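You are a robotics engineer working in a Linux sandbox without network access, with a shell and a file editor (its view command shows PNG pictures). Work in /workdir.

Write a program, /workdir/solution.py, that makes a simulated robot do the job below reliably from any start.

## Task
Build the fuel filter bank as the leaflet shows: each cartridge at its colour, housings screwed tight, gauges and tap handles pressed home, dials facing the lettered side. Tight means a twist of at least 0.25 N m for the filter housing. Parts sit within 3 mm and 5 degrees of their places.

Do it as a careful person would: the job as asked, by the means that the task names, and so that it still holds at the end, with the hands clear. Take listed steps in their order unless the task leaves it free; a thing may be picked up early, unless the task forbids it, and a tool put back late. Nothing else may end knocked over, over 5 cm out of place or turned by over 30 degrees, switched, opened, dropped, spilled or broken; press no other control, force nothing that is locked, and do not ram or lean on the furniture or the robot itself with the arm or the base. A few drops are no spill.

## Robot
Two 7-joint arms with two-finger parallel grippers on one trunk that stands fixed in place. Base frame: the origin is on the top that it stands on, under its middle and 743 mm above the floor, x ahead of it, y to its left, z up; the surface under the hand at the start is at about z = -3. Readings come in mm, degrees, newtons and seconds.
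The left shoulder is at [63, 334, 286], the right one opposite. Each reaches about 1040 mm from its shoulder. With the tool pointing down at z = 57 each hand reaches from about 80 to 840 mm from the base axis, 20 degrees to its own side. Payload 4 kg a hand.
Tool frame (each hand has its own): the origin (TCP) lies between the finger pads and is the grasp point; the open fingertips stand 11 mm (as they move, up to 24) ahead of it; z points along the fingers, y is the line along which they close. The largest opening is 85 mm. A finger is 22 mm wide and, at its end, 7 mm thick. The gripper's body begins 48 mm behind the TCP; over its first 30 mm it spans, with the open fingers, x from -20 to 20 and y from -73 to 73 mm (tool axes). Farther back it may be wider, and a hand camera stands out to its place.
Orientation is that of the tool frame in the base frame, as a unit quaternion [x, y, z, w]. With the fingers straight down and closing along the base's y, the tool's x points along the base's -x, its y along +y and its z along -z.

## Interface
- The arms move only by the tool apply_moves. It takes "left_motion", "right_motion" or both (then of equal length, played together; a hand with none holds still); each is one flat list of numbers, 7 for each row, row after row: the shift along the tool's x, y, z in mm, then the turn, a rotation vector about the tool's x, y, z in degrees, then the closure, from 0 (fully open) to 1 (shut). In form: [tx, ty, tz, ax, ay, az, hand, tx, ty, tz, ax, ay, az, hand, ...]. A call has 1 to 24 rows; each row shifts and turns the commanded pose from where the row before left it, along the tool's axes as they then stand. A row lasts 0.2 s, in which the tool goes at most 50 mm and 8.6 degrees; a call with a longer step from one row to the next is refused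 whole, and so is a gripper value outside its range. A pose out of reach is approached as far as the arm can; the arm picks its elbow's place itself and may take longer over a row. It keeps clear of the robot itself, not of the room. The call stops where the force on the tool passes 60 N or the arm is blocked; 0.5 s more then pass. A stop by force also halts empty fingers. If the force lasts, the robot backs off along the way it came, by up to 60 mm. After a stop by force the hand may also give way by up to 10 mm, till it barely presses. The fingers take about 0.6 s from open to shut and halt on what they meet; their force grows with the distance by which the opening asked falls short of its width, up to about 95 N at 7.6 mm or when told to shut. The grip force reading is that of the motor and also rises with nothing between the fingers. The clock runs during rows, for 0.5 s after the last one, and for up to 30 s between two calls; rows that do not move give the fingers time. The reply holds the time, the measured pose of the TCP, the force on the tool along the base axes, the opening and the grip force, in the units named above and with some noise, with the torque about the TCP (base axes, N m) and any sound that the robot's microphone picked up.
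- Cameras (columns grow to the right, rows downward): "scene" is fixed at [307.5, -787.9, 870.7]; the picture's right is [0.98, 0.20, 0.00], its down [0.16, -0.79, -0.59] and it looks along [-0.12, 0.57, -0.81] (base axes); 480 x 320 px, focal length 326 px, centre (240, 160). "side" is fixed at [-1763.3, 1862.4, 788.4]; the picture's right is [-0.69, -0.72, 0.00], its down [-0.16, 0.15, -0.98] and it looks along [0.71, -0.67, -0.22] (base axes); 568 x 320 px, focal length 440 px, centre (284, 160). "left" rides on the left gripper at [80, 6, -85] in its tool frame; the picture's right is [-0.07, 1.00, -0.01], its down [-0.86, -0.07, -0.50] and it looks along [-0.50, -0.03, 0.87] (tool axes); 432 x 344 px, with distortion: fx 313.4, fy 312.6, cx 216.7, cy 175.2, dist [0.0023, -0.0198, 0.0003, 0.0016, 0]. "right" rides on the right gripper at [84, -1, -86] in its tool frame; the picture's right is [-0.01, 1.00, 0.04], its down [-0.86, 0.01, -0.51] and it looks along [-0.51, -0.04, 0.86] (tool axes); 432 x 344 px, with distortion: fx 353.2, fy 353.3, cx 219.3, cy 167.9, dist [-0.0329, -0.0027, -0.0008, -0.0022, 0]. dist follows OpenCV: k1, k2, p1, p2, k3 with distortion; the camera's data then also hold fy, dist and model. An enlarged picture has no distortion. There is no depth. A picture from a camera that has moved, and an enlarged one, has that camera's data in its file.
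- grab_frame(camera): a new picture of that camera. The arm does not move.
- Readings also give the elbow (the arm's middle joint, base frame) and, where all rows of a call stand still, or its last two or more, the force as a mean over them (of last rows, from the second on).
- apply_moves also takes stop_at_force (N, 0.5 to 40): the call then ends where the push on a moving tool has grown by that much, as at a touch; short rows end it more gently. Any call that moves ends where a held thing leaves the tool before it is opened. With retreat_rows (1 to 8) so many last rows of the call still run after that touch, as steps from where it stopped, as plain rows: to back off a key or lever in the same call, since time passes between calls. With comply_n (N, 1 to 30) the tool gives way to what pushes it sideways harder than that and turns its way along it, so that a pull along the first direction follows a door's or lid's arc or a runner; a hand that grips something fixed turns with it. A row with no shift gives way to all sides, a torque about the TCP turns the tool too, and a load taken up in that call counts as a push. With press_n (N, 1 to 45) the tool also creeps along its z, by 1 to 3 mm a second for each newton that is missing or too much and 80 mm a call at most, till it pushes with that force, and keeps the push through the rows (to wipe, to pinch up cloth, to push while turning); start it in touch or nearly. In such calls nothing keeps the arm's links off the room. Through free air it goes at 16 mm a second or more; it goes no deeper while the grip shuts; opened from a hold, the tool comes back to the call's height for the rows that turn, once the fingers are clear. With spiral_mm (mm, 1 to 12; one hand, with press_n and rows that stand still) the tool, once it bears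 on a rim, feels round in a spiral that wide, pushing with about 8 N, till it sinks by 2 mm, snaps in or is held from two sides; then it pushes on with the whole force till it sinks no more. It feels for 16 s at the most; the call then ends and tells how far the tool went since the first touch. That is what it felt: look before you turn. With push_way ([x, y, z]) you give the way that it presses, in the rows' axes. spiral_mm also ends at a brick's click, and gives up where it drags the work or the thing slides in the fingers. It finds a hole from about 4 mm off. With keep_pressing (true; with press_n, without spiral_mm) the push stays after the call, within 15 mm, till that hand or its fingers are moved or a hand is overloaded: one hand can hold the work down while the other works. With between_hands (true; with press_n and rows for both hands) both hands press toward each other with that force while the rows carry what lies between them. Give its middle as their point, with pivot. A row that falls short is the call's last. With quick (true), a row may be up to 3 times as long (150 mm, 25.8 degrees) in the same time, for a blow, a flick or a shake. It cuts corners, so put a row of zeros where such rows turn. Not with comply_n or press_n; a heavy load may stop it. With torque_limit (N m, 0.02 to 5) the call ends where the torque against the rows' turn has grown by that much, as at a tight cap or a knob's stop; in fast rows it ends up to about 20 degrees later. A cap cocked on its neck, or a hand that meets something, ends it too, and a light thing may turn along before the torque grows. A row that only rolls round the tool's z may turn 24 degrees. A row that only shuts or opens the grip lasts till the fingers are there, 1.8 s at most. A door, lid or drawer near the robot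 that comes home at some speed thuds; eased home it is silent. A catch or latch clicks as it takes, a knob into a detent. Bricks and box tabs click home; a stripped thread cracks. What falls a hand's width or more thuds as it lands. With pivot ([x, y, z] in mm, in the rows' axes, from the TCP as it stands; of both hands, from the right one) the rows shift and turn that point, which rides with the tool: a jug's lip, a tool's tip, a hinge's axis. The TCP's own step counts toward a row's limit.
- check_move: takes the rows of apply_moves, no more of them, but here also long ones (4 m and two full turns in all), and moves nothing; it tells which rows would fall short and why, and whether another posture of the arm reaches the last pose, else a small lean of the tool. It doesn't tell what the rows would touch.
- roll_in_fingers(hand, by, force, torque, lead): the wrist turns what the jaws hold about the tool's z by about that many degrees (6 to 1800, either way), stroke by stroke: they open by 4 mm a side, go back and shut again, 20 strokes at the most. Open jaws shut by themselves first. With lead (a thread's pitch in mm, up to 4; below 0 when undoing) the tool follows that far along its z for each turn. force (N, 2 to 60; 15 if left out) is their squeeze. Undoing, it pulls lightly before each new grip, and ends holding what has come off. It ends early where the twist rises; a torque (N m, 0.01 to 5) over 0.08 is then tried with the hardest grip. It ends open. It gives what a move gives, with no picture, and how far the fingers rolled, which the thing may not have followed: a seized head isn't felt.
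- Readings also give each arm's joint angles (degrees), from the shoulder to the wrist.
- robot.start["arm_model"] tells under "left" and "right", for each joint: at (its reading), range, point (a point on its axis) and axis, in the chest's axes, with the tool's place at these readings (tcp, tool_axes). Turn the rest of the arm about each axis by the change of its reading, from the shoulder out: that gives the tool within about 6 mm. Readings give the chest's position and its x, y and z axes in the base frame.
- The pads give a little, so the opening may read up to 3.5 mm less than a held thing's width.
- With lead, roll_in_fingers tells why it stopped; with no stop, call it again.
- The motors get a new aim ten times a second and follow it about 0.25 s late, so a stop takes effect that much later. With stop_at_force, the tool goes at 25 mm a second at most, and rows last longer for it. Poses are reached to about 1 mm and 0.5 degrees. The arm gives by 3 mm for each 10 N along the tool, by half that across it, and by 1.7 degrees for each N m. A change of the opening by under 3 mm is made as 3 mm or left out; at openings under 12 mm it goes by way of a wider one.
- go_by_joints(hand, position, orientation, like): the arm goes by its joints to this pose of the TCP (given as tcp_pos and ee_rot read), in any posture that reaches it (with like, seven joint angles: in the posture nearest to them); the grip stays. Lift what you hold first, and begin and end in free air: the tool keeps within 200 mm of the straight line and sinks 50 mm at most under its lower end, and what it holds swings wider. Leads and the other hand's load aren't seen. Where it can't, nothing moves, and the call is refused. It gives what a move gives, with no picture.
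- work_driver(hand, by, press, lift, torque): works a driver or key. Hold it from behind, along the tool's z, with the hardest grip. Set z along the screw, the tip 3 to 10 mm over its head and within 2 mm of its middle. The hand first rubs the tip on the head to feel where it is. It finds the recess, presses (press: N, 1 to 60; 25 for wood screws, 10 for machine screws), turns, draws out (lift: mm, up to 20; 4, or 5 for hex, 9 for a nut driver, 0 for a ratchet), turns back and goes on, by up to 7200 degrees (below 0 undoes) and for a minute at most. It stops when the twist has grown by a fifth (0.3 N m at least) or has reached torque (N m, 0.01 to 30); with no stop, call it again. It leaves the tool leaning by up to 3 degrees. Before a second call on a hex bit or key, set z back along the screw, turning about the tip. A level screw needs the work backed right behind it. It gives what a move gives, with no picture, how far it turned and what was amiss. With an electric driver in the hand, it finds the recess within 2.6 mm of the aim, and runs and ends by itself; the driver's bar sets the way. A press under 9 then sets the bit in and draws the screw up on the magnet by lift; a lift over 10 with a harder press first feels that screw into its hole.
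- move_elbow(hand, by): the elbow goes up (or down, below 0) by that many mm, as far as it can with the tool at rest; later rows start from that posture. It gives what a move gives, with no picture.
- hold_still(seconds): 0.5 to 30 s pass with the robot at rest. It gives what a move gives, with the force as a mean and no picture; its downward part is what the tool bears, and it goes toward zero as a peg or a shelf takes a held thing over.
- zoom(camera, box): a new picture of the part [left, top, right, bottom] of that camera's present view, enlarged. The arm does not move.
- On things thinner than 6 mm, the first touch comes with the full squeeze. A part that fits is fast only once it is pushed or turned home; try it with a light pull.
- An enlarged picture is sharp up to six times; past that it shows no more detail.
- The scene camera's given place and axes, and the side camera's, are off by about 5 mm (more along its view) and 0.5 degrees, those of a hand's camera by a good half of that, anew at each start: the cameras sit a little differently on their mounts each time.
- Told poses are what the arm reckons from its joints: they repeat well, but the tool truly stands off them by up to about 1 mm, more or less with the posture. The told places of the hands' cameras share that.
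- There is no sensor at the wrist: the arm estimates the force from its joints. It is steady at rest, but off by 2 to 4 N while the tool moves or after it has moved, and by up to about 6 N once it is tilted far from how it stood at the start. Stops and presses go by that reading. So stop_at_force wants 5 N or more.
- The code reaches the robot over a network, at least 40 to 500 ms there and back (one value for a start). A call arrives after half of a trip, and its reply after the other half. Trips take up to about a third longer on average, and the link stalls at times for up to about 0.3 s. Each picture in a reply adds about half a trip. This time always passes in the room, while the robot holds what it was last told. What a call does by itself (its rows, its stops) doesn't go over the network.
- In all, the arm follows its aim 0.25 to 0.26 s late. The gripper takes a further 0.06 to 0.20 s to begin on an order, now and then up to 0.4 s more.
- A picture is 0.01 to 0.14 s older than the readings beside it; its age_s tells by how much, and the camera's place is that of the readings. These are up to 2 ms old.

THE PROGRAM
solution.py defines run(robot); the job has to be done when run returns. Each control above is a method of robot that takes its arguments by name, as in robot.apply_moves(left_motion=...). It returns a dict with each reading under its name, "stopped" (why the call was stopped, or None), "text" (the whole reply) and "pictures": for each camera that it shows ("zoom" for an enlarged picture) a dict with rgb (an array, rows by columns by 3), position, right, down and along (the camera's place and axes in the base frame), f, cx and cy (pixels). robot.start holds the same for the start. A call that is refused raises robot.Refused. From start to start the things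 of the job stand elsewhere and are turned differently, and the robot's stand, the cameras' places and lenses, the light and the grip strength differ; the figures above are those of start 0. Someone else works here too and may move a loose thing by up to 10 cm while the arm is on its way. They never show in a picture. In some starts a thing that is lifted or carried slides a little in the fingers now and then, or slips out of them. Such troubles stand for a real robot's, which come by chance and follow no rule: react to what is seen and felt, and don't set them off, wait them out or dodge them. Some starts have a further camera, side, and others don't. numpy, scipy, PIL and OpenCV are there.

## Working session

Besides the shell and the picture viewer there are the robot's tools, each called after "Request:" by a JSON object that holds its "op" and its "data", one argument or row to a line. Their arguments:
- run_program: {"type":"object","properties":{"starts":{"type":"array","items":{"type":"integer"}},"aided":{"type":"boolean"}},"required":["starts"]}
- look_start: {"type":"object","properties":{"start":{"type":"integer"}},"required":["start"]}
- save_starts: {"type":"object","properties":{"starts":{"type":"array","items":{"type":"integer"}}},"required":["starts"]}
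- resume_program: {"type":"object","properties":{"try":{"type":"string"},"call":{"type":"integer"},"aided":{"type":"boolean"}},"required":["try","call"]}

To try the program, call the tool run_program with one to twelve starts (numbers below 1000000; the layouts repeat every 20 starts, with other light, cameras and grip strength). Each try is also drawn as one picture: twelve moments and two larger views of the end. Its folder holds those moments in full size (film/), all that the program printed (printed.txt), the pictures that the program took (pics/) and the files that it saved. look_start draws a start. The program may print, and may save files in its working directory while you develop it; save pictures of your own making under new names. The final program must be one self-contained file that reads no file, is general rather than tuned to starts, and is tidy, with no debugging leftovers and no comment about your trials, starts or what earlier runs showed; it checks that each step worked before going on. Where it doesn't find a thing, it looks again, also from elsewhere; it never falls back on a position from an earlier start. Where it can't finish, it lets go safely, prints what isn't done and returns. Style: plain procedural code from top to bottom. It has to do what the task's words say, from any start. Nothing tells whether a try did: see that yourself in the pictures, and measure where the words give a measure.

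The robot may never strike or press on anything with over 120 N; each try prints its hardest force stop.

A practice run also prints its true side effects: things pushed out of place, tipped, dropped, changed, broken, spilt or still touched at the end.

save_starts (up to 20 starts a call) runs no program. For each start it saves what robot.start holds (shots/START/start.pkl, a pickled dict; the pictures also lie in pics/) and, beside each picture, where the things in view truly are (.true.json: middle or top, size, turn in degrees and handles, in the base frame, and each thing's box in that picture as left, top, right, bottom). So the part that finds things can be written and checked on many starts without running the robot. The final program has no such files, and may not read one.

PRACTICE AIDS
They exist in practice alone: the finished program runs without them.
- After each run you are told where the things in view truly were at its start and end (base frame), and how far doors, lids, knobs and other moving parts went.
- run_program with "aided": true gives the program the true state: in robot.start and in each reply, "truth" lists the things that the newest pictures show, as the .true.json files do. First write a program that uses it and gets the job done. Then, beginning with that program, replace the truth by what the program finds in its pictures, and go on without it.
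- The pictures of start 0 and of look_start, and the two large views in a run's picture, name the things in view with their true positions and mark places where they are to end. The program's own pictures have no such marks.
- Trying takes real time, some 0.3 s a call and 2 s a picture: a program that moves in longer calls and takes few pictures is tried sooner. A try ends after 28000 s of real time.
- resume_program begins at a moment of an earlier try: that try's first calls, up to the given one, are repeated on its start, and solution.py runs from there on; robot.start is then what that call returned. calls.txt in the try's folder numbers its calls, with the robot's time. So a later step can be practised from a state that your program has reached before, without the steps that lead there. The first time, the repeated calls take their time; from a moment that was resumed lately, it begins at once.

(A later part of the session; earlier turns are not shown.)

View /workdir/v/a.png

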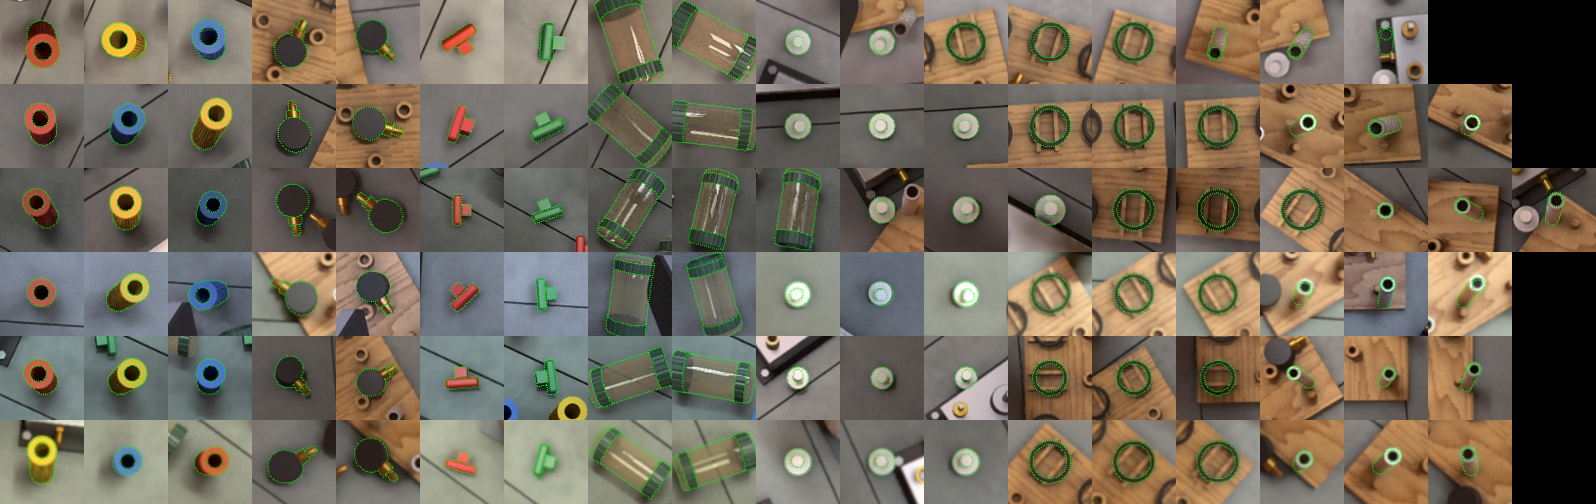

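```bash
cd /workdir && ls && ls src dev && wc -l src/*.py dev/*.py
```

```text
dev
pics
runs
shots
solution.py
src
start0
v
dev:
banks.pkl
base0.py
dbg.py
e1.py
e2.py
e3.py
e4.py
e5.py
env.py
fake.py
kin0.py
lens0.pkl
lg.sh
log.py
mk.sh
mont.py
rect.py
seed0.py
sub.py
t_bank.py
t_col.py
t_find.py
t_man.py
t_parts.py
t_tray.py
tf.sh

src:
p0_geom.py
p1_shapes.py
p2_fit.py
p3_move.py
p4_scan.py
p4b_find.py
p5_plan.py
p6_hand.py
   145 src/p0_geom.py
   135 src/p1_shapes.py
   131 src/p2_fit.py
   329 src/p3_move.py
   129 src/p4_scan.py
   213 src/p4b_find.py
   189 src/p5_plan.py
   103 src/p6_hand.py
    83 dev/base0.py
    49 dev/dbg.py
    36 dev/e1.py
    10 dev/e2.py
    32 dev/e3.py
    48 dev/e4.py
    32 dev/e5.py
    13 dev/env.py
    21 dev/fake.py
    67 dev/kin0.py
    34 dev/log.py
    13 dev/mont.py
    23 dev/rect.py
    22 dev/seed0.py
     6 dev/sub.py
    22 dev/t_bank.py
    19 dev/t_col.py
    23 dev/t_find.py
    49 dev/t_man.py
    37 dev/t_parts.py
    36 dev/t_tray.py
  2049 total
```

```bash
cd /workdir && cat src/p0_geom.py src/p1_shapes.py
```

```text
"""Builds the fuel filter bank: seal rings, core tubes, cartridges, end plugs, housings, tap handles, gauges.

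Lengths are in mm, angles in degrees, poses are 4 x 4 matrices in the base frame.
"""
import functools
import itertools

import cv2
import numpy as np
from scipy.spatial.transform import Rotation

HANDS = ("left", "right")
OTHER = {"left": "right", "right": "left"}
UP = np.array([0.0, 0.0, 1.0])

# What is known about the robot and the bench; run() fills it.
W = {}


# ---------------------------------------------------------------- poses

def shift(x=0.0, y=0.0, z=0.0):
    pose = np.eye(4)
    pose[:3, 3] = x, y, z
    return pose


def turn(x=0.0, y=0.0, z=0.0):
    """The pose that turns by a rotation vector."""
    pose = np.eye(4)
    pose[:3, :3] = cv2.Rodrigues(np.radians([float(x), float(y), float(z)]))[0]
    return pose


def magnify(scale):
    return np.diag([scale, scale, scale, 1.0])


def turn_of(pose):
    """The rotation vector of a pose."""
    return np.degrees(Rotation.from_matrix(pose[:3, :3]).as_rotvec())


def inv(pose):
    return np.linalg.inv(pose)


def apply(pose, points):
    return np.asarray(points, float) @ pose[:3, :3].T + pose[:3, 3]


def norm(vectors):
    return np.linalg.norm(vectors, axis=-1)


def unit(vectors):
    return vectors / np.maximum(norm(vectors), 1e-9)[..., None]


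def heading(vector):
    return np.degrees(np.arctan2(vector[1], vector[0]))


def frame(origin, z, x):
    """The pose at origin with this z axis and its x axis as near to x as can be."""
    z = unit(np.asarray(z, float))
    y = unit(np.cross(z, x))
    pose = shift(*origin)
    pose[:3, :3] = np.column_stack([np.cross(y, z), y, z])
    return pose


def six(values):
    return shift(*values[:3]) @ turn(*values[3:6])


def nudge(pose, values, about):
    """The pose, shifted and turned about a point by six values in the outer frame's axes."""
    return shift(*about) @ six(values) @ shift(*-np.asarray(about)) @ pose


def blend(a, b, share):
    pose = a @ turn(*turn_of(inv(a) @ b) * share)
    pose[:3, 3] += (b[:3, 3] - a[:3, 3]) * share
    return pose


# ---------------------------------------------------------------- solids
# A shape is a list of convex solids. Each has corners, which give its outline in a picture,
# and a box or cylinder round them, which serves for distances and for what it hides.

def block(centre, half, pose=np.eye(4)):
    corners = np.array(list(itertools.product((-1, 1), repeat=3))) * half
    return {"pose": pose @ shift(*centre), "half": np.array(half, float), "round": False, "corners": corners}


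def lathe(profile, pose=np.eye(4)):
    """A turned solid from (z, radius) pairs; a single pair makes a flat rim."""
    z, r = np.array(profile, float).T
    middle = (z.min() + z.max()) / 2
    a = np.radians(np.arange(0, 360, 7.5))
    corners = np.vstack([np.column_stack([q * np.cos(a), q * np.sin(a), 0 * a + h - middle]) for h, q in zip(z, r)])
    return {"pose": pose @ shift(z=middle), "half": np.array([r.max(), r.max(), z.max() - middle]),
            "round": True, "corners": corners}


def rod(radius, low, high, pose=np.eye(4)):
    return lathe([(low, radius), (high, radius)], pose)


def placed(shape, pose):
    return [dict(solid, pose=pose @ solid["pose"]) for solid in shape]


def scaled(shape, scale):
    return [dict(solid, pose=shift(*solid["pose"][:3, 3] * (scale - 1)) @ solid["pose"],
                 half=solid["half"] * scale, corners=solid["corners"] * scale) for solid in shape]


def corners_of(shape):
    return np.vstack([apply(solid["pose"], solid["corners"]) for solid in shape])


def distance(solid, points):
    """Signed distance of points from a solid."""
    local = (points - solid["pose"][:3, 3]) @ solid["pose"][:3, :3]
    over = np.abs(local) - solid["half"]
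    if solid["round"]:
        over = np.stack([norm(local[..., :2]) - solid["half"][0], over[..., 2]], -1)
    return norm(np.maximum(over, 0)) + np.minimum(over.max(-1), 0)


def hides(solid, points, eye, margin=0.0):
    """Whether the solid stands between each point and the eye."""
    start = (points - solid["pose"][:3, 3]) @ solid["pose"][:3, :3]
    way = (eye - points) @ solid["pose"][:3, :3] + 1e-9
    half = solid["half"] + margin
    low, high = np.sort([(-half - start) / way, (half - start) / way], axis=0)
    if solid["round"]:
        a, b = (way[:, :2] ** 2).sum(1), (way[:, :2] * start[:, :2]).sum(1)
        root = np.sqrt(np.maximum(b * b - a * ((start[:, :2] ** 2).sum(1) - half[0] ** 2), 0))
        low[:, 0], high[:, 0] = (-b - root) / a, (-b + root) / a
    return np.minimum(high.min(1), 1) > np.maximum(low.max(1), 0.002)


# ---------------------------------------------------------------- the things of the job, at scale 1
# A part's frame has its origin under its foot and z up, as it sits on the bank. The bank's frame lies in the
# middle of its top face, with x from IN to OUT and y away from the lettered side.

def rounded_bar(centre, half, radius):
    bar = block(centre, half)
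    ways = unit(np.array([w for w in itertools.product((0, 1, 2), repeat=3) if max(w) == 2], float))
    bar["corners"] = np.vstack([(bar["half"] - radius + radius * ways) * side for side in np.sign(bar["corners"])])
    return bar


SHAPES = {
    "ring": [rod(24.5, 0, 3.6), lathe([(3.6, 19.85)])],
    "tube": [lathe([(0, 7.9), (0.8, 8.5), (64.7, 8.5), (65.5, 7.9)]), lathe([(65.5, 6.05)]), lathe([(0, 6.05)])],
    "cartridge": [rod(16.35, 0, 65.5), lathe([(65.5, 8.9)]), lathe([(0, 8.9)])],
    "plug": [lathe([(0, 4.4), (2, 5.8), (11.2, 5.8)]), rod(15.3, 11.2, 14.9),
             lathe([(14.9, 7), (24.3, 7), (25.3, 6)])],
    "housing": [rod(24, 0, 16.2), rod(23.3, 16.2, 78.5), rod(24, 78.5, 91),
                lathe([(91, 23.3), (94.5, 23.3), (97.4, 22.1), (98.6, 19.2)])],
    "handle": [block((0, 0, 6.7), (7.5, 7.5, 6.7)), rounded_bar((0, 0, 19.1), (21.2, 7.1, 5.7), 2.3)],
    "gauge": [lathe([(0, 3.3), (2.1, 4.6), (13.1, 4.6)]), rod(7.9, 13.1, 23.3),
              rod(19.45, -8.8, 8.8, shift(z=41.9) @ turn(x=90))],
}

STATIONS = [shift(76.35 * i) for i in (-1, 0, 1)]
TAPS = [shift(133.2 * i, -24.2) for i in (-1, 1)]
SOCKETS = [shift(133.2 * i, 24.2) for i in (-1, 1)]
BANK_HEIGHT, BOSS_HEIGHT, TAP_HEIGHT, SOCKET_HEIGHT = 33.6, 14.1, 10.3, 14.9

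BANK_PLATES = [block((0, 0, -31.5), (163.4, 54, 2.1)), block((0, 0, -0.5), (152.3, 43.5, 0.5))]
FITTINGS = (BANK_PLATES[:1]
            + [lathe([(BOSS_HEIGHT, 5.65), (31.6, 5.65), (33, 3.95)], at) for at in STATIONS]
            + [rod(9.75, 0, SOCKET_HEIGHT, at) for at in SOCKETS]
            + [rod(9.9, 0, TAP_HEIGHT, at) for at in TAPS]
            + [block((0, 0, 16.55), (2.9, 2.9, 6.25), at) for at in TAPS])
BANK_EDGES = (FITTINGS + BANK_PLATES[1:]
              + [lathe([rim], at) for at in STATIONS for rim in ((BOSS_HEIGHT, 17.95), (33, 3.95))])
BANK = (FITTINGS + [block((0, 0, -15), (152.3, 43.5, 15)), rod(7, -176, 176, shift(z=-15) @ turn(y=90))]
        + [rod(19.2, 0, BOSS_HEIGHT, at) for at in STATIONS])

# The tray's frame lies in the middle of its top, with the ring rails toward -y.
TRAY_HEIGHT, RAIL_HEIGHT = 8.8, 7.9
TRAY = ([block((0, 0, -TRAY_HEIGHT / 2), (106.5, 116, TRAY_HEIGHT / 2))]
        + [rod(9.7, 0, 14.6, shift(70.7 * i, -26.2)) for i in (-1, 0, 1)]
        + [rod(9.5, 0, 16.6, shift(37.8 * i, 32.2)) for i in (-1, 1)]
        + [rod(5.7, 0, 17, shift(70.7 * i, 93.7)) for i in (-1, 0, 1)]
        + [block((70.7 * i + 11.5 * j, -85.7, RAIL_HEIGHT / 2), (2.6, 29.6, RAIL_HEIGHT / 2))
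           for i in (-1, 0, 1) for j in (-1, 1)])

# The leaflet's frame lies on the bench under the middle of its lower edge, and it leans back toward +y.
LEAFLET = [block((0, 141, -1), (195, 141, 1), turn(x=60)), block((0, 110, 50), (195, 50, 50))]

# The robot's fixed parts: the foot, bracket and pole of its head, and the columns of the arms.
SHOULDERS = {"left": np.array([60.0, 330.0, 286.0]), "right": np.array([60.0, -330.0, 286.0])}
STAND = ([rod(52, -10, 90), block((-10, 0, 105), (95, 32, 22)),
          rod(22, 0, 1100, frame((3, 0, 105), (-0.22, -0.02, 1), (1, 0, 0)))]
         + [rod(50, -10, 335, shift(*at[:2])) for at in SHOULDERS.values()]
         + [block((*at[:2], -4), (54, 54, 8)) for at in SHOULDERS.values()])


# ---------------------------------------------------------------- the hand, in the tool's frame

FULL_OPENING = 85.2


def tip_reach(opening):
    """How far the fingertips stand ahead of the TCP: the fingers swing forward as they shut."""
    return np.sqrt(57.15 ** 2 - (opening / 2 - 5.5) ** 2) - 32.5


def hand_shape(opening):
    tip, gap = tip_reach(opening), opening / 2
    shape = [rod(38, -310, -100), block((0, 0, -75), (20, 42, 27)), block((-45, 0, -102), (12, 18, 19)),
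             block((65, 0, -112), (32, 8, 16)), block((86, 0, -97), (18, 20, 19)), block((55, 0, -155), (26, 47, 14))]
    for side in (-1, 1):
        shape += [block((0, side * (gap + 3.4), tip - 20), (11, 3.4, 18)),
                  block((0, side * (gap + 3.4), tip - 2), (8.5, 3.4, 2)),
                  block((0, side * (gap + 10), tip - 23), (8, 3.4, 16.5)),
                  block((0, side * (gap + 16), tip - 50), (19.5, 16, 12)),
                  block((0, side * (gap / 5 + 45), tip - 82), (14, 20, 22))]
    return shape


def pad_edges():
    """The outlines of the fully open pads, and the seams between their rubber and metal."""
    a = np.radians(np.arange(0, 91, 15))
    face = [(side * x, z) for side in (-1, 1)
            for x, z in [(10.9, -25.7), *zip(6.3 + 4.6 * np.cos(a), 6.4 + 4.6 * np.sin(a))]]
    edges = []
    for side in (-1, 1):
        for corners in ([(x, side * y, z) for x, z in face for y in (42.6, 49.26)],
                        [(10.9, side * 44.18, z) for z in (-24.7, 7)]):
            edges.append(dict(block((0, 0, 0), (0, 0, 0)), corners=np.array(corners)))
    return edges


def skin(shape):
    """Points spread over the surface of a shape."""
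    points = []
    for solid in shape:
        half = solid["half"]
        grid = np.array(list(itertools.product(
            *[np.linspace(-1, 1, 2 + int(2 * h / np.clip(half.min() + 4, 8, 20))) for h in half])))
        grid = grid[np.abs(grid).max(1) == 1]
        if solid["round"]:
            grid[:, :2] = unit(grid[:, :2]) * np.abs(grid[:, :2]).max(1)[:, None]
        points.append(apply(solid["pose"], grid * half))
    return np.vstack(points)


@functools.cache
def hand_skin(opening):
    return skin(hand_shape(opening))


def clearance(points, solids, limit):
    """The least distance between the points and the solids, counted up to limit."""
    if not solids:
        return limit
    poses, halves = np.array([s["pose"] for s in solids]), np.array([s["half"] for s in solids])
    extents = (np.abs(poses[:, :3, :3]) * halves[:, None]).sum(2)
    apart = np.maximum(points.min(0) - poses[:, :3, 3], poses[:, :3, 3] - points.max(0)) - extents
    return min([limit] + [distance(solids[i], points).min() for i in np.flatnonzero(apart.max(1) < limit)])


def shape_of(part, pose=None):
    return placed(W["shapes"][part["kind"]], part["pose"] if pose is None else pose)


def obstacles(but=None):
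    """All that stands on the bench, except one part and what the hands hold."""
    parts = [p for p in W["parts"] if p is not but and all(p is not held for held in W["held"].values())]
    return STAND + W["fixtures"] + [solid for part in parts for solid in shape_of(part)]
```

```bash
cd /workdir && cat src/p2_fit.py src/p3_move.py
```

```text
# ---------------------------------------------------------------- fitting shapes to pictures

def make_view(hand, picture):
    """A picture without distortion, with its camera's told pose and its edges."""
    rgb = np.ascontiguousarray(picture["rgb"], np.uint8)
    f, cx, cy = picture["f"], picture["cx"] - 0.5, picture["cy"] - 0.5
    if "dist" in picture:
        lens = np.array([[f, 0, cx], [0, picture.get("fy", f), cy], [0, 0, 1]])
        plain = np.array([[f, 0, cx], [0, f, cy], [0, 0, 1]])
        maps = cv2.initUndistortRectifyMap(lens, np.array(picture["dist"], float), None, plain,
                                           rgb.shape[1::-1], cv2.CV_32FC1)
        rgb = cv2.remap(rgb, *maps, cv2.INTER_CUBIC, borderMode=cv2.BORDER_REPLICATE)
    tone = cv2.GaussianBlur(20 * np.sqrt(rgb.astype(np.float32) + 10), (0, 0), 0.9)
    return {"hand": hand, "rgb": rgb, "f": f, "centre": np.array([cx, cy]), "size": np.array(rgb.shape[1::-1]),
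            "told": frame(picture["position"], picture["along"], picture["right"]),
            "slopes": [cv2.Sobel(tone, cv2.CV_32F, *d) / 8 for d in ((1, 0), (0, 1))]}


def eye_of(view):
    return view["told"] @ W["lens_error"][view["hand"]]


def pixels(view, local):
    """Pixels of points given in the camera's frame."""
    return view["centre"] + view["f"] * local[..., :2] / np.maximum(local[..., 2:], 1)


def project(view, points):
    return pixels(view, apply(inv(eye_of(view)), points))


def in_picture(view, uv, border=2):
    return ((uv > border) & (uv < view["size"] - 1 - border)).all(-1)


def sample(image, uv):
    return cv2.remap(image, uv.astype(np.float32), None, cv2.INTER_LINEAR, borderMode=cv2.BORDER_REPLICATE)


def outline(shape, pose, view, screens):
    """Visible points along the outlines of a shape's solids, in the shape's frame, and their normals in the picture.

    The pose and the screens (solids that may hide the shape) are given in the camera's frame.
    """
    points, normals, owners = [], [], []
    for index, solid in enumerate(shape):
        corners = apply(solid["pose"], solid["corners"])
        local = apply(pose, corners)
        if local[:, 2].min() < 20:
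            continue
        uv = pixels(view, local)
        first = cv2.convexHull(uv.astype(np.float32), returnPoints=False)[:, 0]
        second = np.roll(first, -1)
        sides = uv[second] - uv[first]
        run_up = np.r_[0, np.cumsum(norm(sides))]
        along = np.arange(1.0, run_up[-1], np.clip(run_up[-1] / 120, 2, 8))
        side = np.searchsorted(run_up, along) - 1
        share = (along - run_up[side]) / norm(sides)[side]
        a, b = first[side], second[side]
        share = share * local[a, 2] / (share * local[a, 2] + (1 - share) * local[b, 2])
        points.append(corners[a] + share[:, None] * (corners[b] - corners[a]))
        normals.append(unit(sides[side])[:, ::-1] * (1, -1))
        owners.append(np.full(len(side), index))
    if not points:
        return np.zeros((0, 3)), np.zeros((0, 2))
    points, normals, owners = np.vstack(points), np.vstack(normals), np.concatenate(owners)
    keep = in_picture(view, pixels(view, apply(pose, points)))
    points, normals, owners = points[keep], normals[keep], owners[keep]
    keep, eye, local = np.ones(len(points), bool), inv(pose)[:3, 3], apply(pose, points)
    for index, solid in enumerate(shape):
        if solid["half"].min() > 0:
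            keep &= (owners == index) | ~hides(solid, points, eye)
    for solid in screens:
        keep &= ~hides(solid, local, np.zeros(3))
    return points[keep], normals[keep]


def edge_strength(view, uv, normals):
    """How strong an edge across each normal is at the pixels uv (points x trials x 2)."""
    dx, dy = (sample(slope, uv) for slope in view["slopes"])
    nx, ny = normals.astype(np.float32).T[:, :, None, None]
    return np.maximum(norm(dx * nx + dy * ny) - norm(dx * ny - dy * nx), 0) * in_picture(view, uv, 0)


def nearest_edges(view, uv, normals, reach):
    """For each outline point, the distance along its normal to the likeliest edge, and a weight from 0 to 1."""
    steps = np.arange(-reach - 1, reach + 1.1, 1.0)
    strength = edge_strength(view, uv[:, None] + normals[:, None] * steps[:, None], normals)
    before, here, after = strength[:, :-2], strength[:, 1:-1], strength[:, 2:]
    weight = (here >= before) * (here > after) * here ** 2 / (here ** 2 + 2.5 ** 2)
    best = np.arange(len(uv)), np.argmax(weight * here ** 0.25 * np.exp(-(steps[1:-1] / reach) ** 2), 1)
    bend = np.minimum(before[best] - 2 * here[best] + after[best], -1e-6)
    return steps[1:-1][best[1]] + np.clip((before[best] - after[best]) / (2 * bend), -0.5, 0.5), weight[best]


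def fit(terms, spread, reaches, guess=None):
    """Finds the parameters that lay outlines on the edges of pictures.

    A term is (shape, view, where, screens); where(parameters) gives the shape's pose in that camera's frame.
    spread is how far each parameter is expected to lie from zero, reaches are the search widths in pixels.
    Returns the parameters and, for each term, the share of its outline that lies on an edge.
    """
    spread = np.asarray(spread, float)
    values = np.zeros(len(spread)) if guess is None else np.array(guess, float)
    for reach in reaches:
        slopes, misses, weights, shares = [], [], [], []
        for shape, view, where, screens in terms:
            pose = where(values)
            points, normals = outline(shape, pose, view, screens)
            if len(points) < 8:
                shares.append(0.0)
                continue
            uv = pixels(view, apply(pose, points))
            miss, weight = nearest_edges(view, uv, normals, reach)
            moved = [pixels(view, apply(where(values + step), points)) - uv for step in np.diag(spread) * 1e-3]
            slopes.append((np.array(moved) * normals).sum(-1).T * 1e3)
            misses.append(miss)
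            weights.append(weight)
            shares.append(float(np.mean((weight > 0.25) & (np.abs(miss) < 1.5))))
        if not slopes:
            break
        slope, miss, weight = np.vstack(slopes), np.concatenate(misses), np.concatenate(weights)
        change = np.zeros(len(spread))
        for _ in range(6):
            trust = 0.2 * weight / (1 + ((miss - slope @ change) / (0.25 * reach)) ** 2)
            change = np.linalg.solve((slope.T * trust) @ slope + np.eye(len(spread)),
                                     (slope.T * trust) @ miss - values / spread)
        values = values + change * spread
    return values, shares


# ---------------------------------------------------------------- the arms' geometry

UPPER_ARM, FOREARM, WRIST_TO_TCP, LINK_RADIUS = 420.8, 314.3, 309.6, 50.0
JOINT_MARGINS = np.array([8, 6, 8, 2.5, 8, 5, 6])
TUCKED = np.array([0.0, -20, 0, 105, 0, 90, 0])


def forward(hand, angles):
    """The tool's pose, and a point and the direction of each joint's axis."""
    model = W["robot"].start["arm_model"][hand]
    pose, points, axes = shift(*W["robot"].start["chest position"]), [], []
    for point, axis, angle in zip(np.array(model["point"]), np.array(model["axis"]), angles - np.array(model["at"])):
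        points.append(apply(pose, point))
        axes.append(pose[:3, :3] @ axis)
        step = turn(*axis * angle)
        step[:3, 3] = point - step[:3, :3] @ point
        pose = pose @ step
    return pose @ frame(model["tcp"], model["tool_axes"][2], model["tool_axes"][0]), np.array(points), np.array(axes)


def within_limits(hand, angles, share=1.0):
    low, high = np.array(W["robot"].start["arm_model"][hand]["range"]).T
    return bool(np.all((angles > low + share * JOINT_MARGINS) & (angles < high - share * JOINT_MARGINS)))


def reach_from(hand, angles, pose):
    """The joint angles that the arm comes to when it goes from these to the pose, or None."""
    for _ in range(25):
        now, points, axes = forward(hand, angles)
        miss = np.r_[pose[:3, 3] - now[:3, 3], 300 * np.radians(turn_of(pose @ inv(now)))]
        if norm(miss) < 0.3:
            return angles if within_limits(hand, angles) else None
        slope = np.vstack([np.cross(axes, now[:3, 3] - points).T, 300 * axes.T])
        change = np.degrees(slope.T @ np.linalg.solve(slope @ slope.T + 25 * np.eye(6), miss))
        angles = angles + change * min(1, 12 / np.abs(change).max())
    return None


def rough_postures(hand, pose):
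    """Joint angles that about reach the pose with the elbow up, the easiest first."""
    span = pose[:3, 3] - WRIST_TO_TCP * pose[:3, 2] - SHOULDERS[hand]
    if not 240 < norm(span) < UPPER_ARM + FOREARM - 12:
        return []
    side = 1 if hand == "left" else -1
    out = (UPPER_ARM ** 2 - FOREARM ** 2 + span @ span) / (2 * norm(span))
    found = []
    for swivel, lean, flip in itertools.product(range(-60, 61, 12), (1, -1), (1, -1)):
        elbow = apply(frame((0, 0, 0), span, UP) @ turn(z=swivel), (np.sqrt(UPPER_ARM ** 2 - out ** 2), 0, out))
        angles, axes = [], np.eye(4)
        for link, sign in ((unit(elbow), lean), (unit(span - elbow), 1), (pose[:3, 2], flip)):
            local = link @ axes[:3, :3]
            angles += [heading(sign * local), sign * np.degrees(np.arccos(np.clip(local[2], -1, 1)))]
            axes = axes @ turn(z=angles[-2]) @ turn(y=angles[-1])
        angles = np.array(angles + [heading(-pose[:3, 0] @ axes[:3, :3])]) * (-side, 1, side, 1, side, 1, side)
        if within_limits(hand, angles, 0.0):
            cramped = max(0, 25 - abs(angles[5])) + max(0, abs(angles[6]) - 150)
            found.append((abs(swivel) + 0.3 * (abs(angles[2]) + abs(angles[4])) + 2 * cramped, angles))
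    return [angles for _, angles in sorted(found, key=lambda item: item[0])]


def link_points(hand, angles):
    """Points along the middle of the upper arm and the forearm."""
    points = forward(hand, angles)[1]
    return np.vstack([np.linspace(points[1], points[3], 9)[3:], np.linspace(points[3], points[5], 7)[1:]])


def link(a, b):
    return rod(LINK_RADIUS, -45, norm(b - a) + 45, frame(a, b - a, (0.6, 0.8, 0.01)))


def arm_shape(hand, angles):
    """The upper arm, the forearm, the hand and what it holds."""
    pose, points, _ = forward(hand, angles)
    links = [link(points[1], points[3]), link(points[3], points[5])]
    return links + placed(hand_shape(opening(hand)) + load_shape(hand), pose)


def load_shape(hand):
    part = W["held"][hand]
    return shape_of(part, part["in_hand"]) if part else []


def arm_clearance(hand, angles, tool_points, solids, limit):
    """How far the arm, with these points riding on its tool, stays from the solids and the bench."""
    points = apply(forward(hand, angles)[0], tool_points)
    return min(clearance(points, solids, limit), points[:, 2].min() - W["bench"],
               clearance(link_points(hand, angles), solids, limit + LINK_RADIUS) - LINK_RADIUS)


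def folds_onto_itself(hand, angles, gap=12):
    pose, points, _ = forward(hand, angles)
    return clearance(apply(pose, hand_skin(60)), [link(points[1], points[3])], gap) < gap


def posture_for(hand, poses, solids=()):
    """Joint angles for the first pose from which straight moves reach all the others, or None."""
    solids = STAND + W["fixtures"] + list(solids)
    for angles in rough_postures(hand, poses[0])[:6]:
        chain = []
        for pose in poses:
            angles = reach_from(hand, angles, pose)
            if angles is None or clearance(link_points(hand, angles), solids, 99) < LINK_RADIUS + 25:
                break
            if folds_onto_itself(hand, angles, 20):
                break
            chain.append(angles)
        else:
            return chain[0]
    return None


# ---------------------------------------------------------------- moving

STILL = np.zeros(6)


class Setback(Exception):
    """A step did not work out."""


def call(control, **arguments):
    reply = getattr(W["robot"], control)(**arguments)
    W["now"] = {**W["now"], **reply}
    return reply


def tool(hand):
    pose = shift(*W["now"][hand + "_tcp_pos"])
    pose[:3, :3] = Rotation.from_quat(W["now"][hand + "_ee_rot"]).as_matrix()
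    return pose


def joints(hand):
    return np.array(W["now"][hand + "_joint angles"], float)


def opening(hand):
    return W["now"][hand + "_gripper_width"]


def force(hand):
    return np.array(W["now"][hand + "_ft_force"], float)


def play(hand, steps, **options):
    """Plays rows of shift and turn with the grip as it was last set."""
    rows = [float(value) for step in steps for value in (*step, W["closure"][hand])]
    return call("apply_moves", **{hand + "_motion": rows}, **options)


def set_opening(hand, width):
    closure = float(np.clip(1 - width / FULL_OPENING, 0, 1))
    if closure != W["closure"][hand]:
        W["closure"][hand] = closure
        play(hand, [STILL])


def glide(hand, pose, pace=30.0, **options):
    """Moves the tool in a straight line, by at most pace mm a row. Tells why it was stopped, if it was."""
    start = W["aim"][hand]
    count = int(max(norm(pose[:3, 3] - start[:3, 3]) / pace, norm(turn_of(inv(start) @ pose)) / 7)) + 1
    way = [blend(start, pose, share) for share in np.linspace(0, 1, count + 1)]
    steps = [np.r_[(inv(a) @ b)[:3, 3], turn_of(inv(a) @ b)] for a, b in zip(way, way[1:])]
    for first in range(0, count, 24):
        stopped = play(hand, steps[first:first + 24], **options)["stopped"]
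        if stopped:
            break
    W["aim"][hand] = tool(hand) if stopped else pose
    return stopped


def glide_freely(hand, pose, pace=30.0, within=2.0):
    """Moves the tool through free air, and makes up for what it falls short."""
    for _ in range(3):
        stopped = glide(hand, pose, pace)
        if stopped:
            raise Setback(f"the {hand} arm was stopped ({stopped})")
        if within < 2:
            pause()
        miss = inv(pose) @ tool(hand)
        if max(norm(miss[:3, 3]), norm(turn_of(miss))) < within:
            return
        W["aim"][hand] = blend(pose, tool(hand), 1 if norm(miss[:3, 3]) > 2 else 0.7)
    if norm(miss[:3, 3]) > 3:
        raise Setback(f"the {hand} hand did not get there")


def settle(hand, pose):
    glide_freely(hand, pose, 15, within=0.6)


def joint_steps(start, goal):
    return np.linspace(start, goal, 2 + int(np.abs(goal - start) @ (11, 11, 8, 9, 6, 6, 2) / 22))


def find_route(hand, goal, solids):
    """Joint angles to pass through, so that the arm gets to the goal clear of the solids; or None."""
    start = joints(hand)
    points = np.vstack([hand_skin(round(opening(hand)))] + [skin([solid]) for solid in load_shape(hand)])
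    room = min(20, 0.8 * min(arm_clearance(hand, end, points, solids, 32) for end in (start, goal)) - 0.5)
    sides = []
    for end in (start, goal):
        pose = forward(hand, end)[0]
        near = [reach_from(hand, end, away) for away in (pose @ shift(z=-90), shift(z=130) @ pose)]
        tucked = np.r_[np.clip(end[0] - end[2], -160, 160), TUCKED[1:6], end[6]]
        sides.append([angles for angles in near if angles is not None] + [tucked])
    stops = [start] + sides[0] + sides[1][::-1] + [goal]

    @functools.cache
    def is_free(a, b):
        return all(arm_clearance(hand, angles, points, solids, 32) > room and not folds_onto_itself(hand, angles)
                   for angles in joint_steps(stops[a], stops[b])[1:-1])

    routes = [(0, *between, len(stops) - 1) for count in range(len(stops) - 1)
              for between in itertools.combinations(range(1, len(stops) - 1), count)]
    for route in sorted(routes, key=lambda r: sum(norm(stops[a] - stops[b]) + 15 for a, b in zip(r, r[1:]))):
        if all(is_free(a, b) for a, b in zip(route, route[1:])):
            return [stops[i] for i in route]
    return None


def swing(hand, goal):
    """Goes straight in joint space, in legs that are short enough to keep the tool near a straight line."""
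    way = np.array([forward(hand, angles)[0][:3, 3] for angles in np.linspace(joints(hand), goal, 9)])
    bulge = norm(way - np.linspace(way[0], way[-1], 9)).max()
    for angles in np.linspace(joints(hand), goal, 2 + int(np.sqrt(bulge / 120)))[1:]:
        pose = forward(hand, angles)[0]
        reply = call("go_by_joints", hand=hand, position=pose[:3, 3].tolist(), like=angles.tolist(),
                     orientation=Rotation.from_matrix(pose[:3, :3]).as_quat().tolist())
        W["aim"][hand] = tool(hand) if reply["stopped"] else pose
        if reply["stopped"]:
            raise Setback(f"the {hand} arm was stopped ({reply['stopped']})")


def make_room(hand, postures):
    """Tucks the other arm away if it is near any of these postures of this one."""
    other = OTHER[hand]
    solids = [solid for angles in postures for solid in arm_shape(hand, angles)]
    points = hand_skin(round(opening(other)))
    if W["held"][other] or arm_clearance(other, joints(other), points, solids, 80) >= 80:
        return
    tucks = [np.r_[first, TUCKED[1:6], joints(other)[6]] for first in (-50, -90, -10, -130, 30)]
    for goal in sorted(tucks, key=lambda angles: -arm_clearance(other, angles, points, solids, 80)):
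        route = find_route(other, goal, obstacles() + arm_shape(hand, joints(hand)))
        if route:
            for angles in route[1:]:
                swing(other, angles)
            return


def travel(hand, goal, then=()):
    """Takes the arm to these joint angles, with room for the straight moves that follow."""
    ahead = [goal] + [angles for pose in then if (angles := reach_from(hand, goal, pose)) is not None]
    make_room(hand, ahead + list(np.linspace(joints(hand), goal, 6)[1:-1]))
    route = find_route(hand, goal, obstacles() + arm_shape(OTHER[hand], joints(OTHER[hand])))
    if not route:
        raise Setback(f"the {hand} arm has no clear way")
    for angles in route[1:]:
        swing(hand, angles)


# ---------------------------------------------------------------- looking

def tool_in_camera(hand):
    return inv(W["lens_error"][hand]) @ np.mean(W["mounts"][hand], axis=0)


def look(hand, points=None, margin=8.0):
    """A view from a hand's camera: all it sees, or enlarged round some points."""
    if points is None:
        picture = call("grab_frame", camera=hand)["pictures"][hand]
    else:
        lens = W["robot"].start["pictures"][hand]
        size = np.array(np.shape(lens["rgb"])[1::-1])
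        local = apply(tool_in_camera(hand) @ inv(tool(hand)), points)
        uv = pixels({"centre": np.array([lens["cx"], lens["cy"]]), "f": lens["f"]}, local)
        half = np.ptp(uv, axis=0) / 2 + margin * lens["f"] / max(local[:, 2].min(), 50)
        half = size * np.clip((half / size).max(), 1 / 12, 1 / 2)
        middle = np.clip((uv.min(0) + uv.max(0)) / 2, half, size - half)
        box = [int(round(edge)) for edge in (*(middle - half), *(middle + half))]
        picture = call("zoom", camera=hand, box=box)["pictures"]["zoom"]
    view = make_view(hand, picture)
    view["fingers"] = hand_shape(opening(hand))[6:]
    view["arms"] = arm_shape(hand, joints(hand))[:1] + arm_shape(OTHER[hand], joints(OTHER[hand]))[:18]
    return view


def screens_in(view, solids=()):
    """The robot's own parts and some further solids, in the frame of the view's camera."""
    eye = inv(eye_of(view))
    screens = placed(view["fingers"], tool_in_camera(view["hand"]))
    for solid in placed(view["arms"] + list(solids), eye):
        centre, radius = solid["pose"][:3, 3], norm(solid["half"])
        if centre[2] < 2 * radius or in_picture(view, pixels(view, centre), -1.5 * radius * view["f"] / centre[2]):
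            screens.append(solid)
    return screens


def pause():
    call("hold_still", seconds=0.5)


def aim_camera(hand, target, away, leans=(0, 15, 30), spins=range(0, 360, 30), bearings=range(0, 360, 45)):
    """Points a hand's camera at the target from about so far away. Tells whether it could."""
    options = []
    for lean in leans:
        for bearing, spin in itertools.product(bearings if lean else (0,), spins):
            line = (turn(z=bearing) @ turn(y=lean))[:3, 2]
            pose = frame(target + away * line, -line, turn(z=spin)[:3, 0]) @ tool_in_camera(hand)
            options.append((2 * abs(lean - leans[0]) + slant(pose) + 0.3 * norm(turn_of(inv(tool(hand)) @ pose)), pose))
    solids = obstacles()
    for _, pose in sorted(options, key=lambda option: option[0]):
        eye = (pose @ inv(tool_in_camera(hand)))[:3, 3]
        if slant(pose) > 62 or clearance(apply(pose, hand_skin(85)), solids, 30) < 30:
            continue
        angles = posture_for(hand, [pose])
        if angles is None or any(hides(s, target[None], eye, 15)[0] for s in STAND + arm_shape(hand, angles)[:1]):
            continue
        travel(hand, angles)
        pause()
        return True
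    return False


def slant(pose):
    """How far the tool is from pointing straight down."""
    return np.degrees(np.arccos(np.clip(-pose[2, 2], -1, 1)))
```

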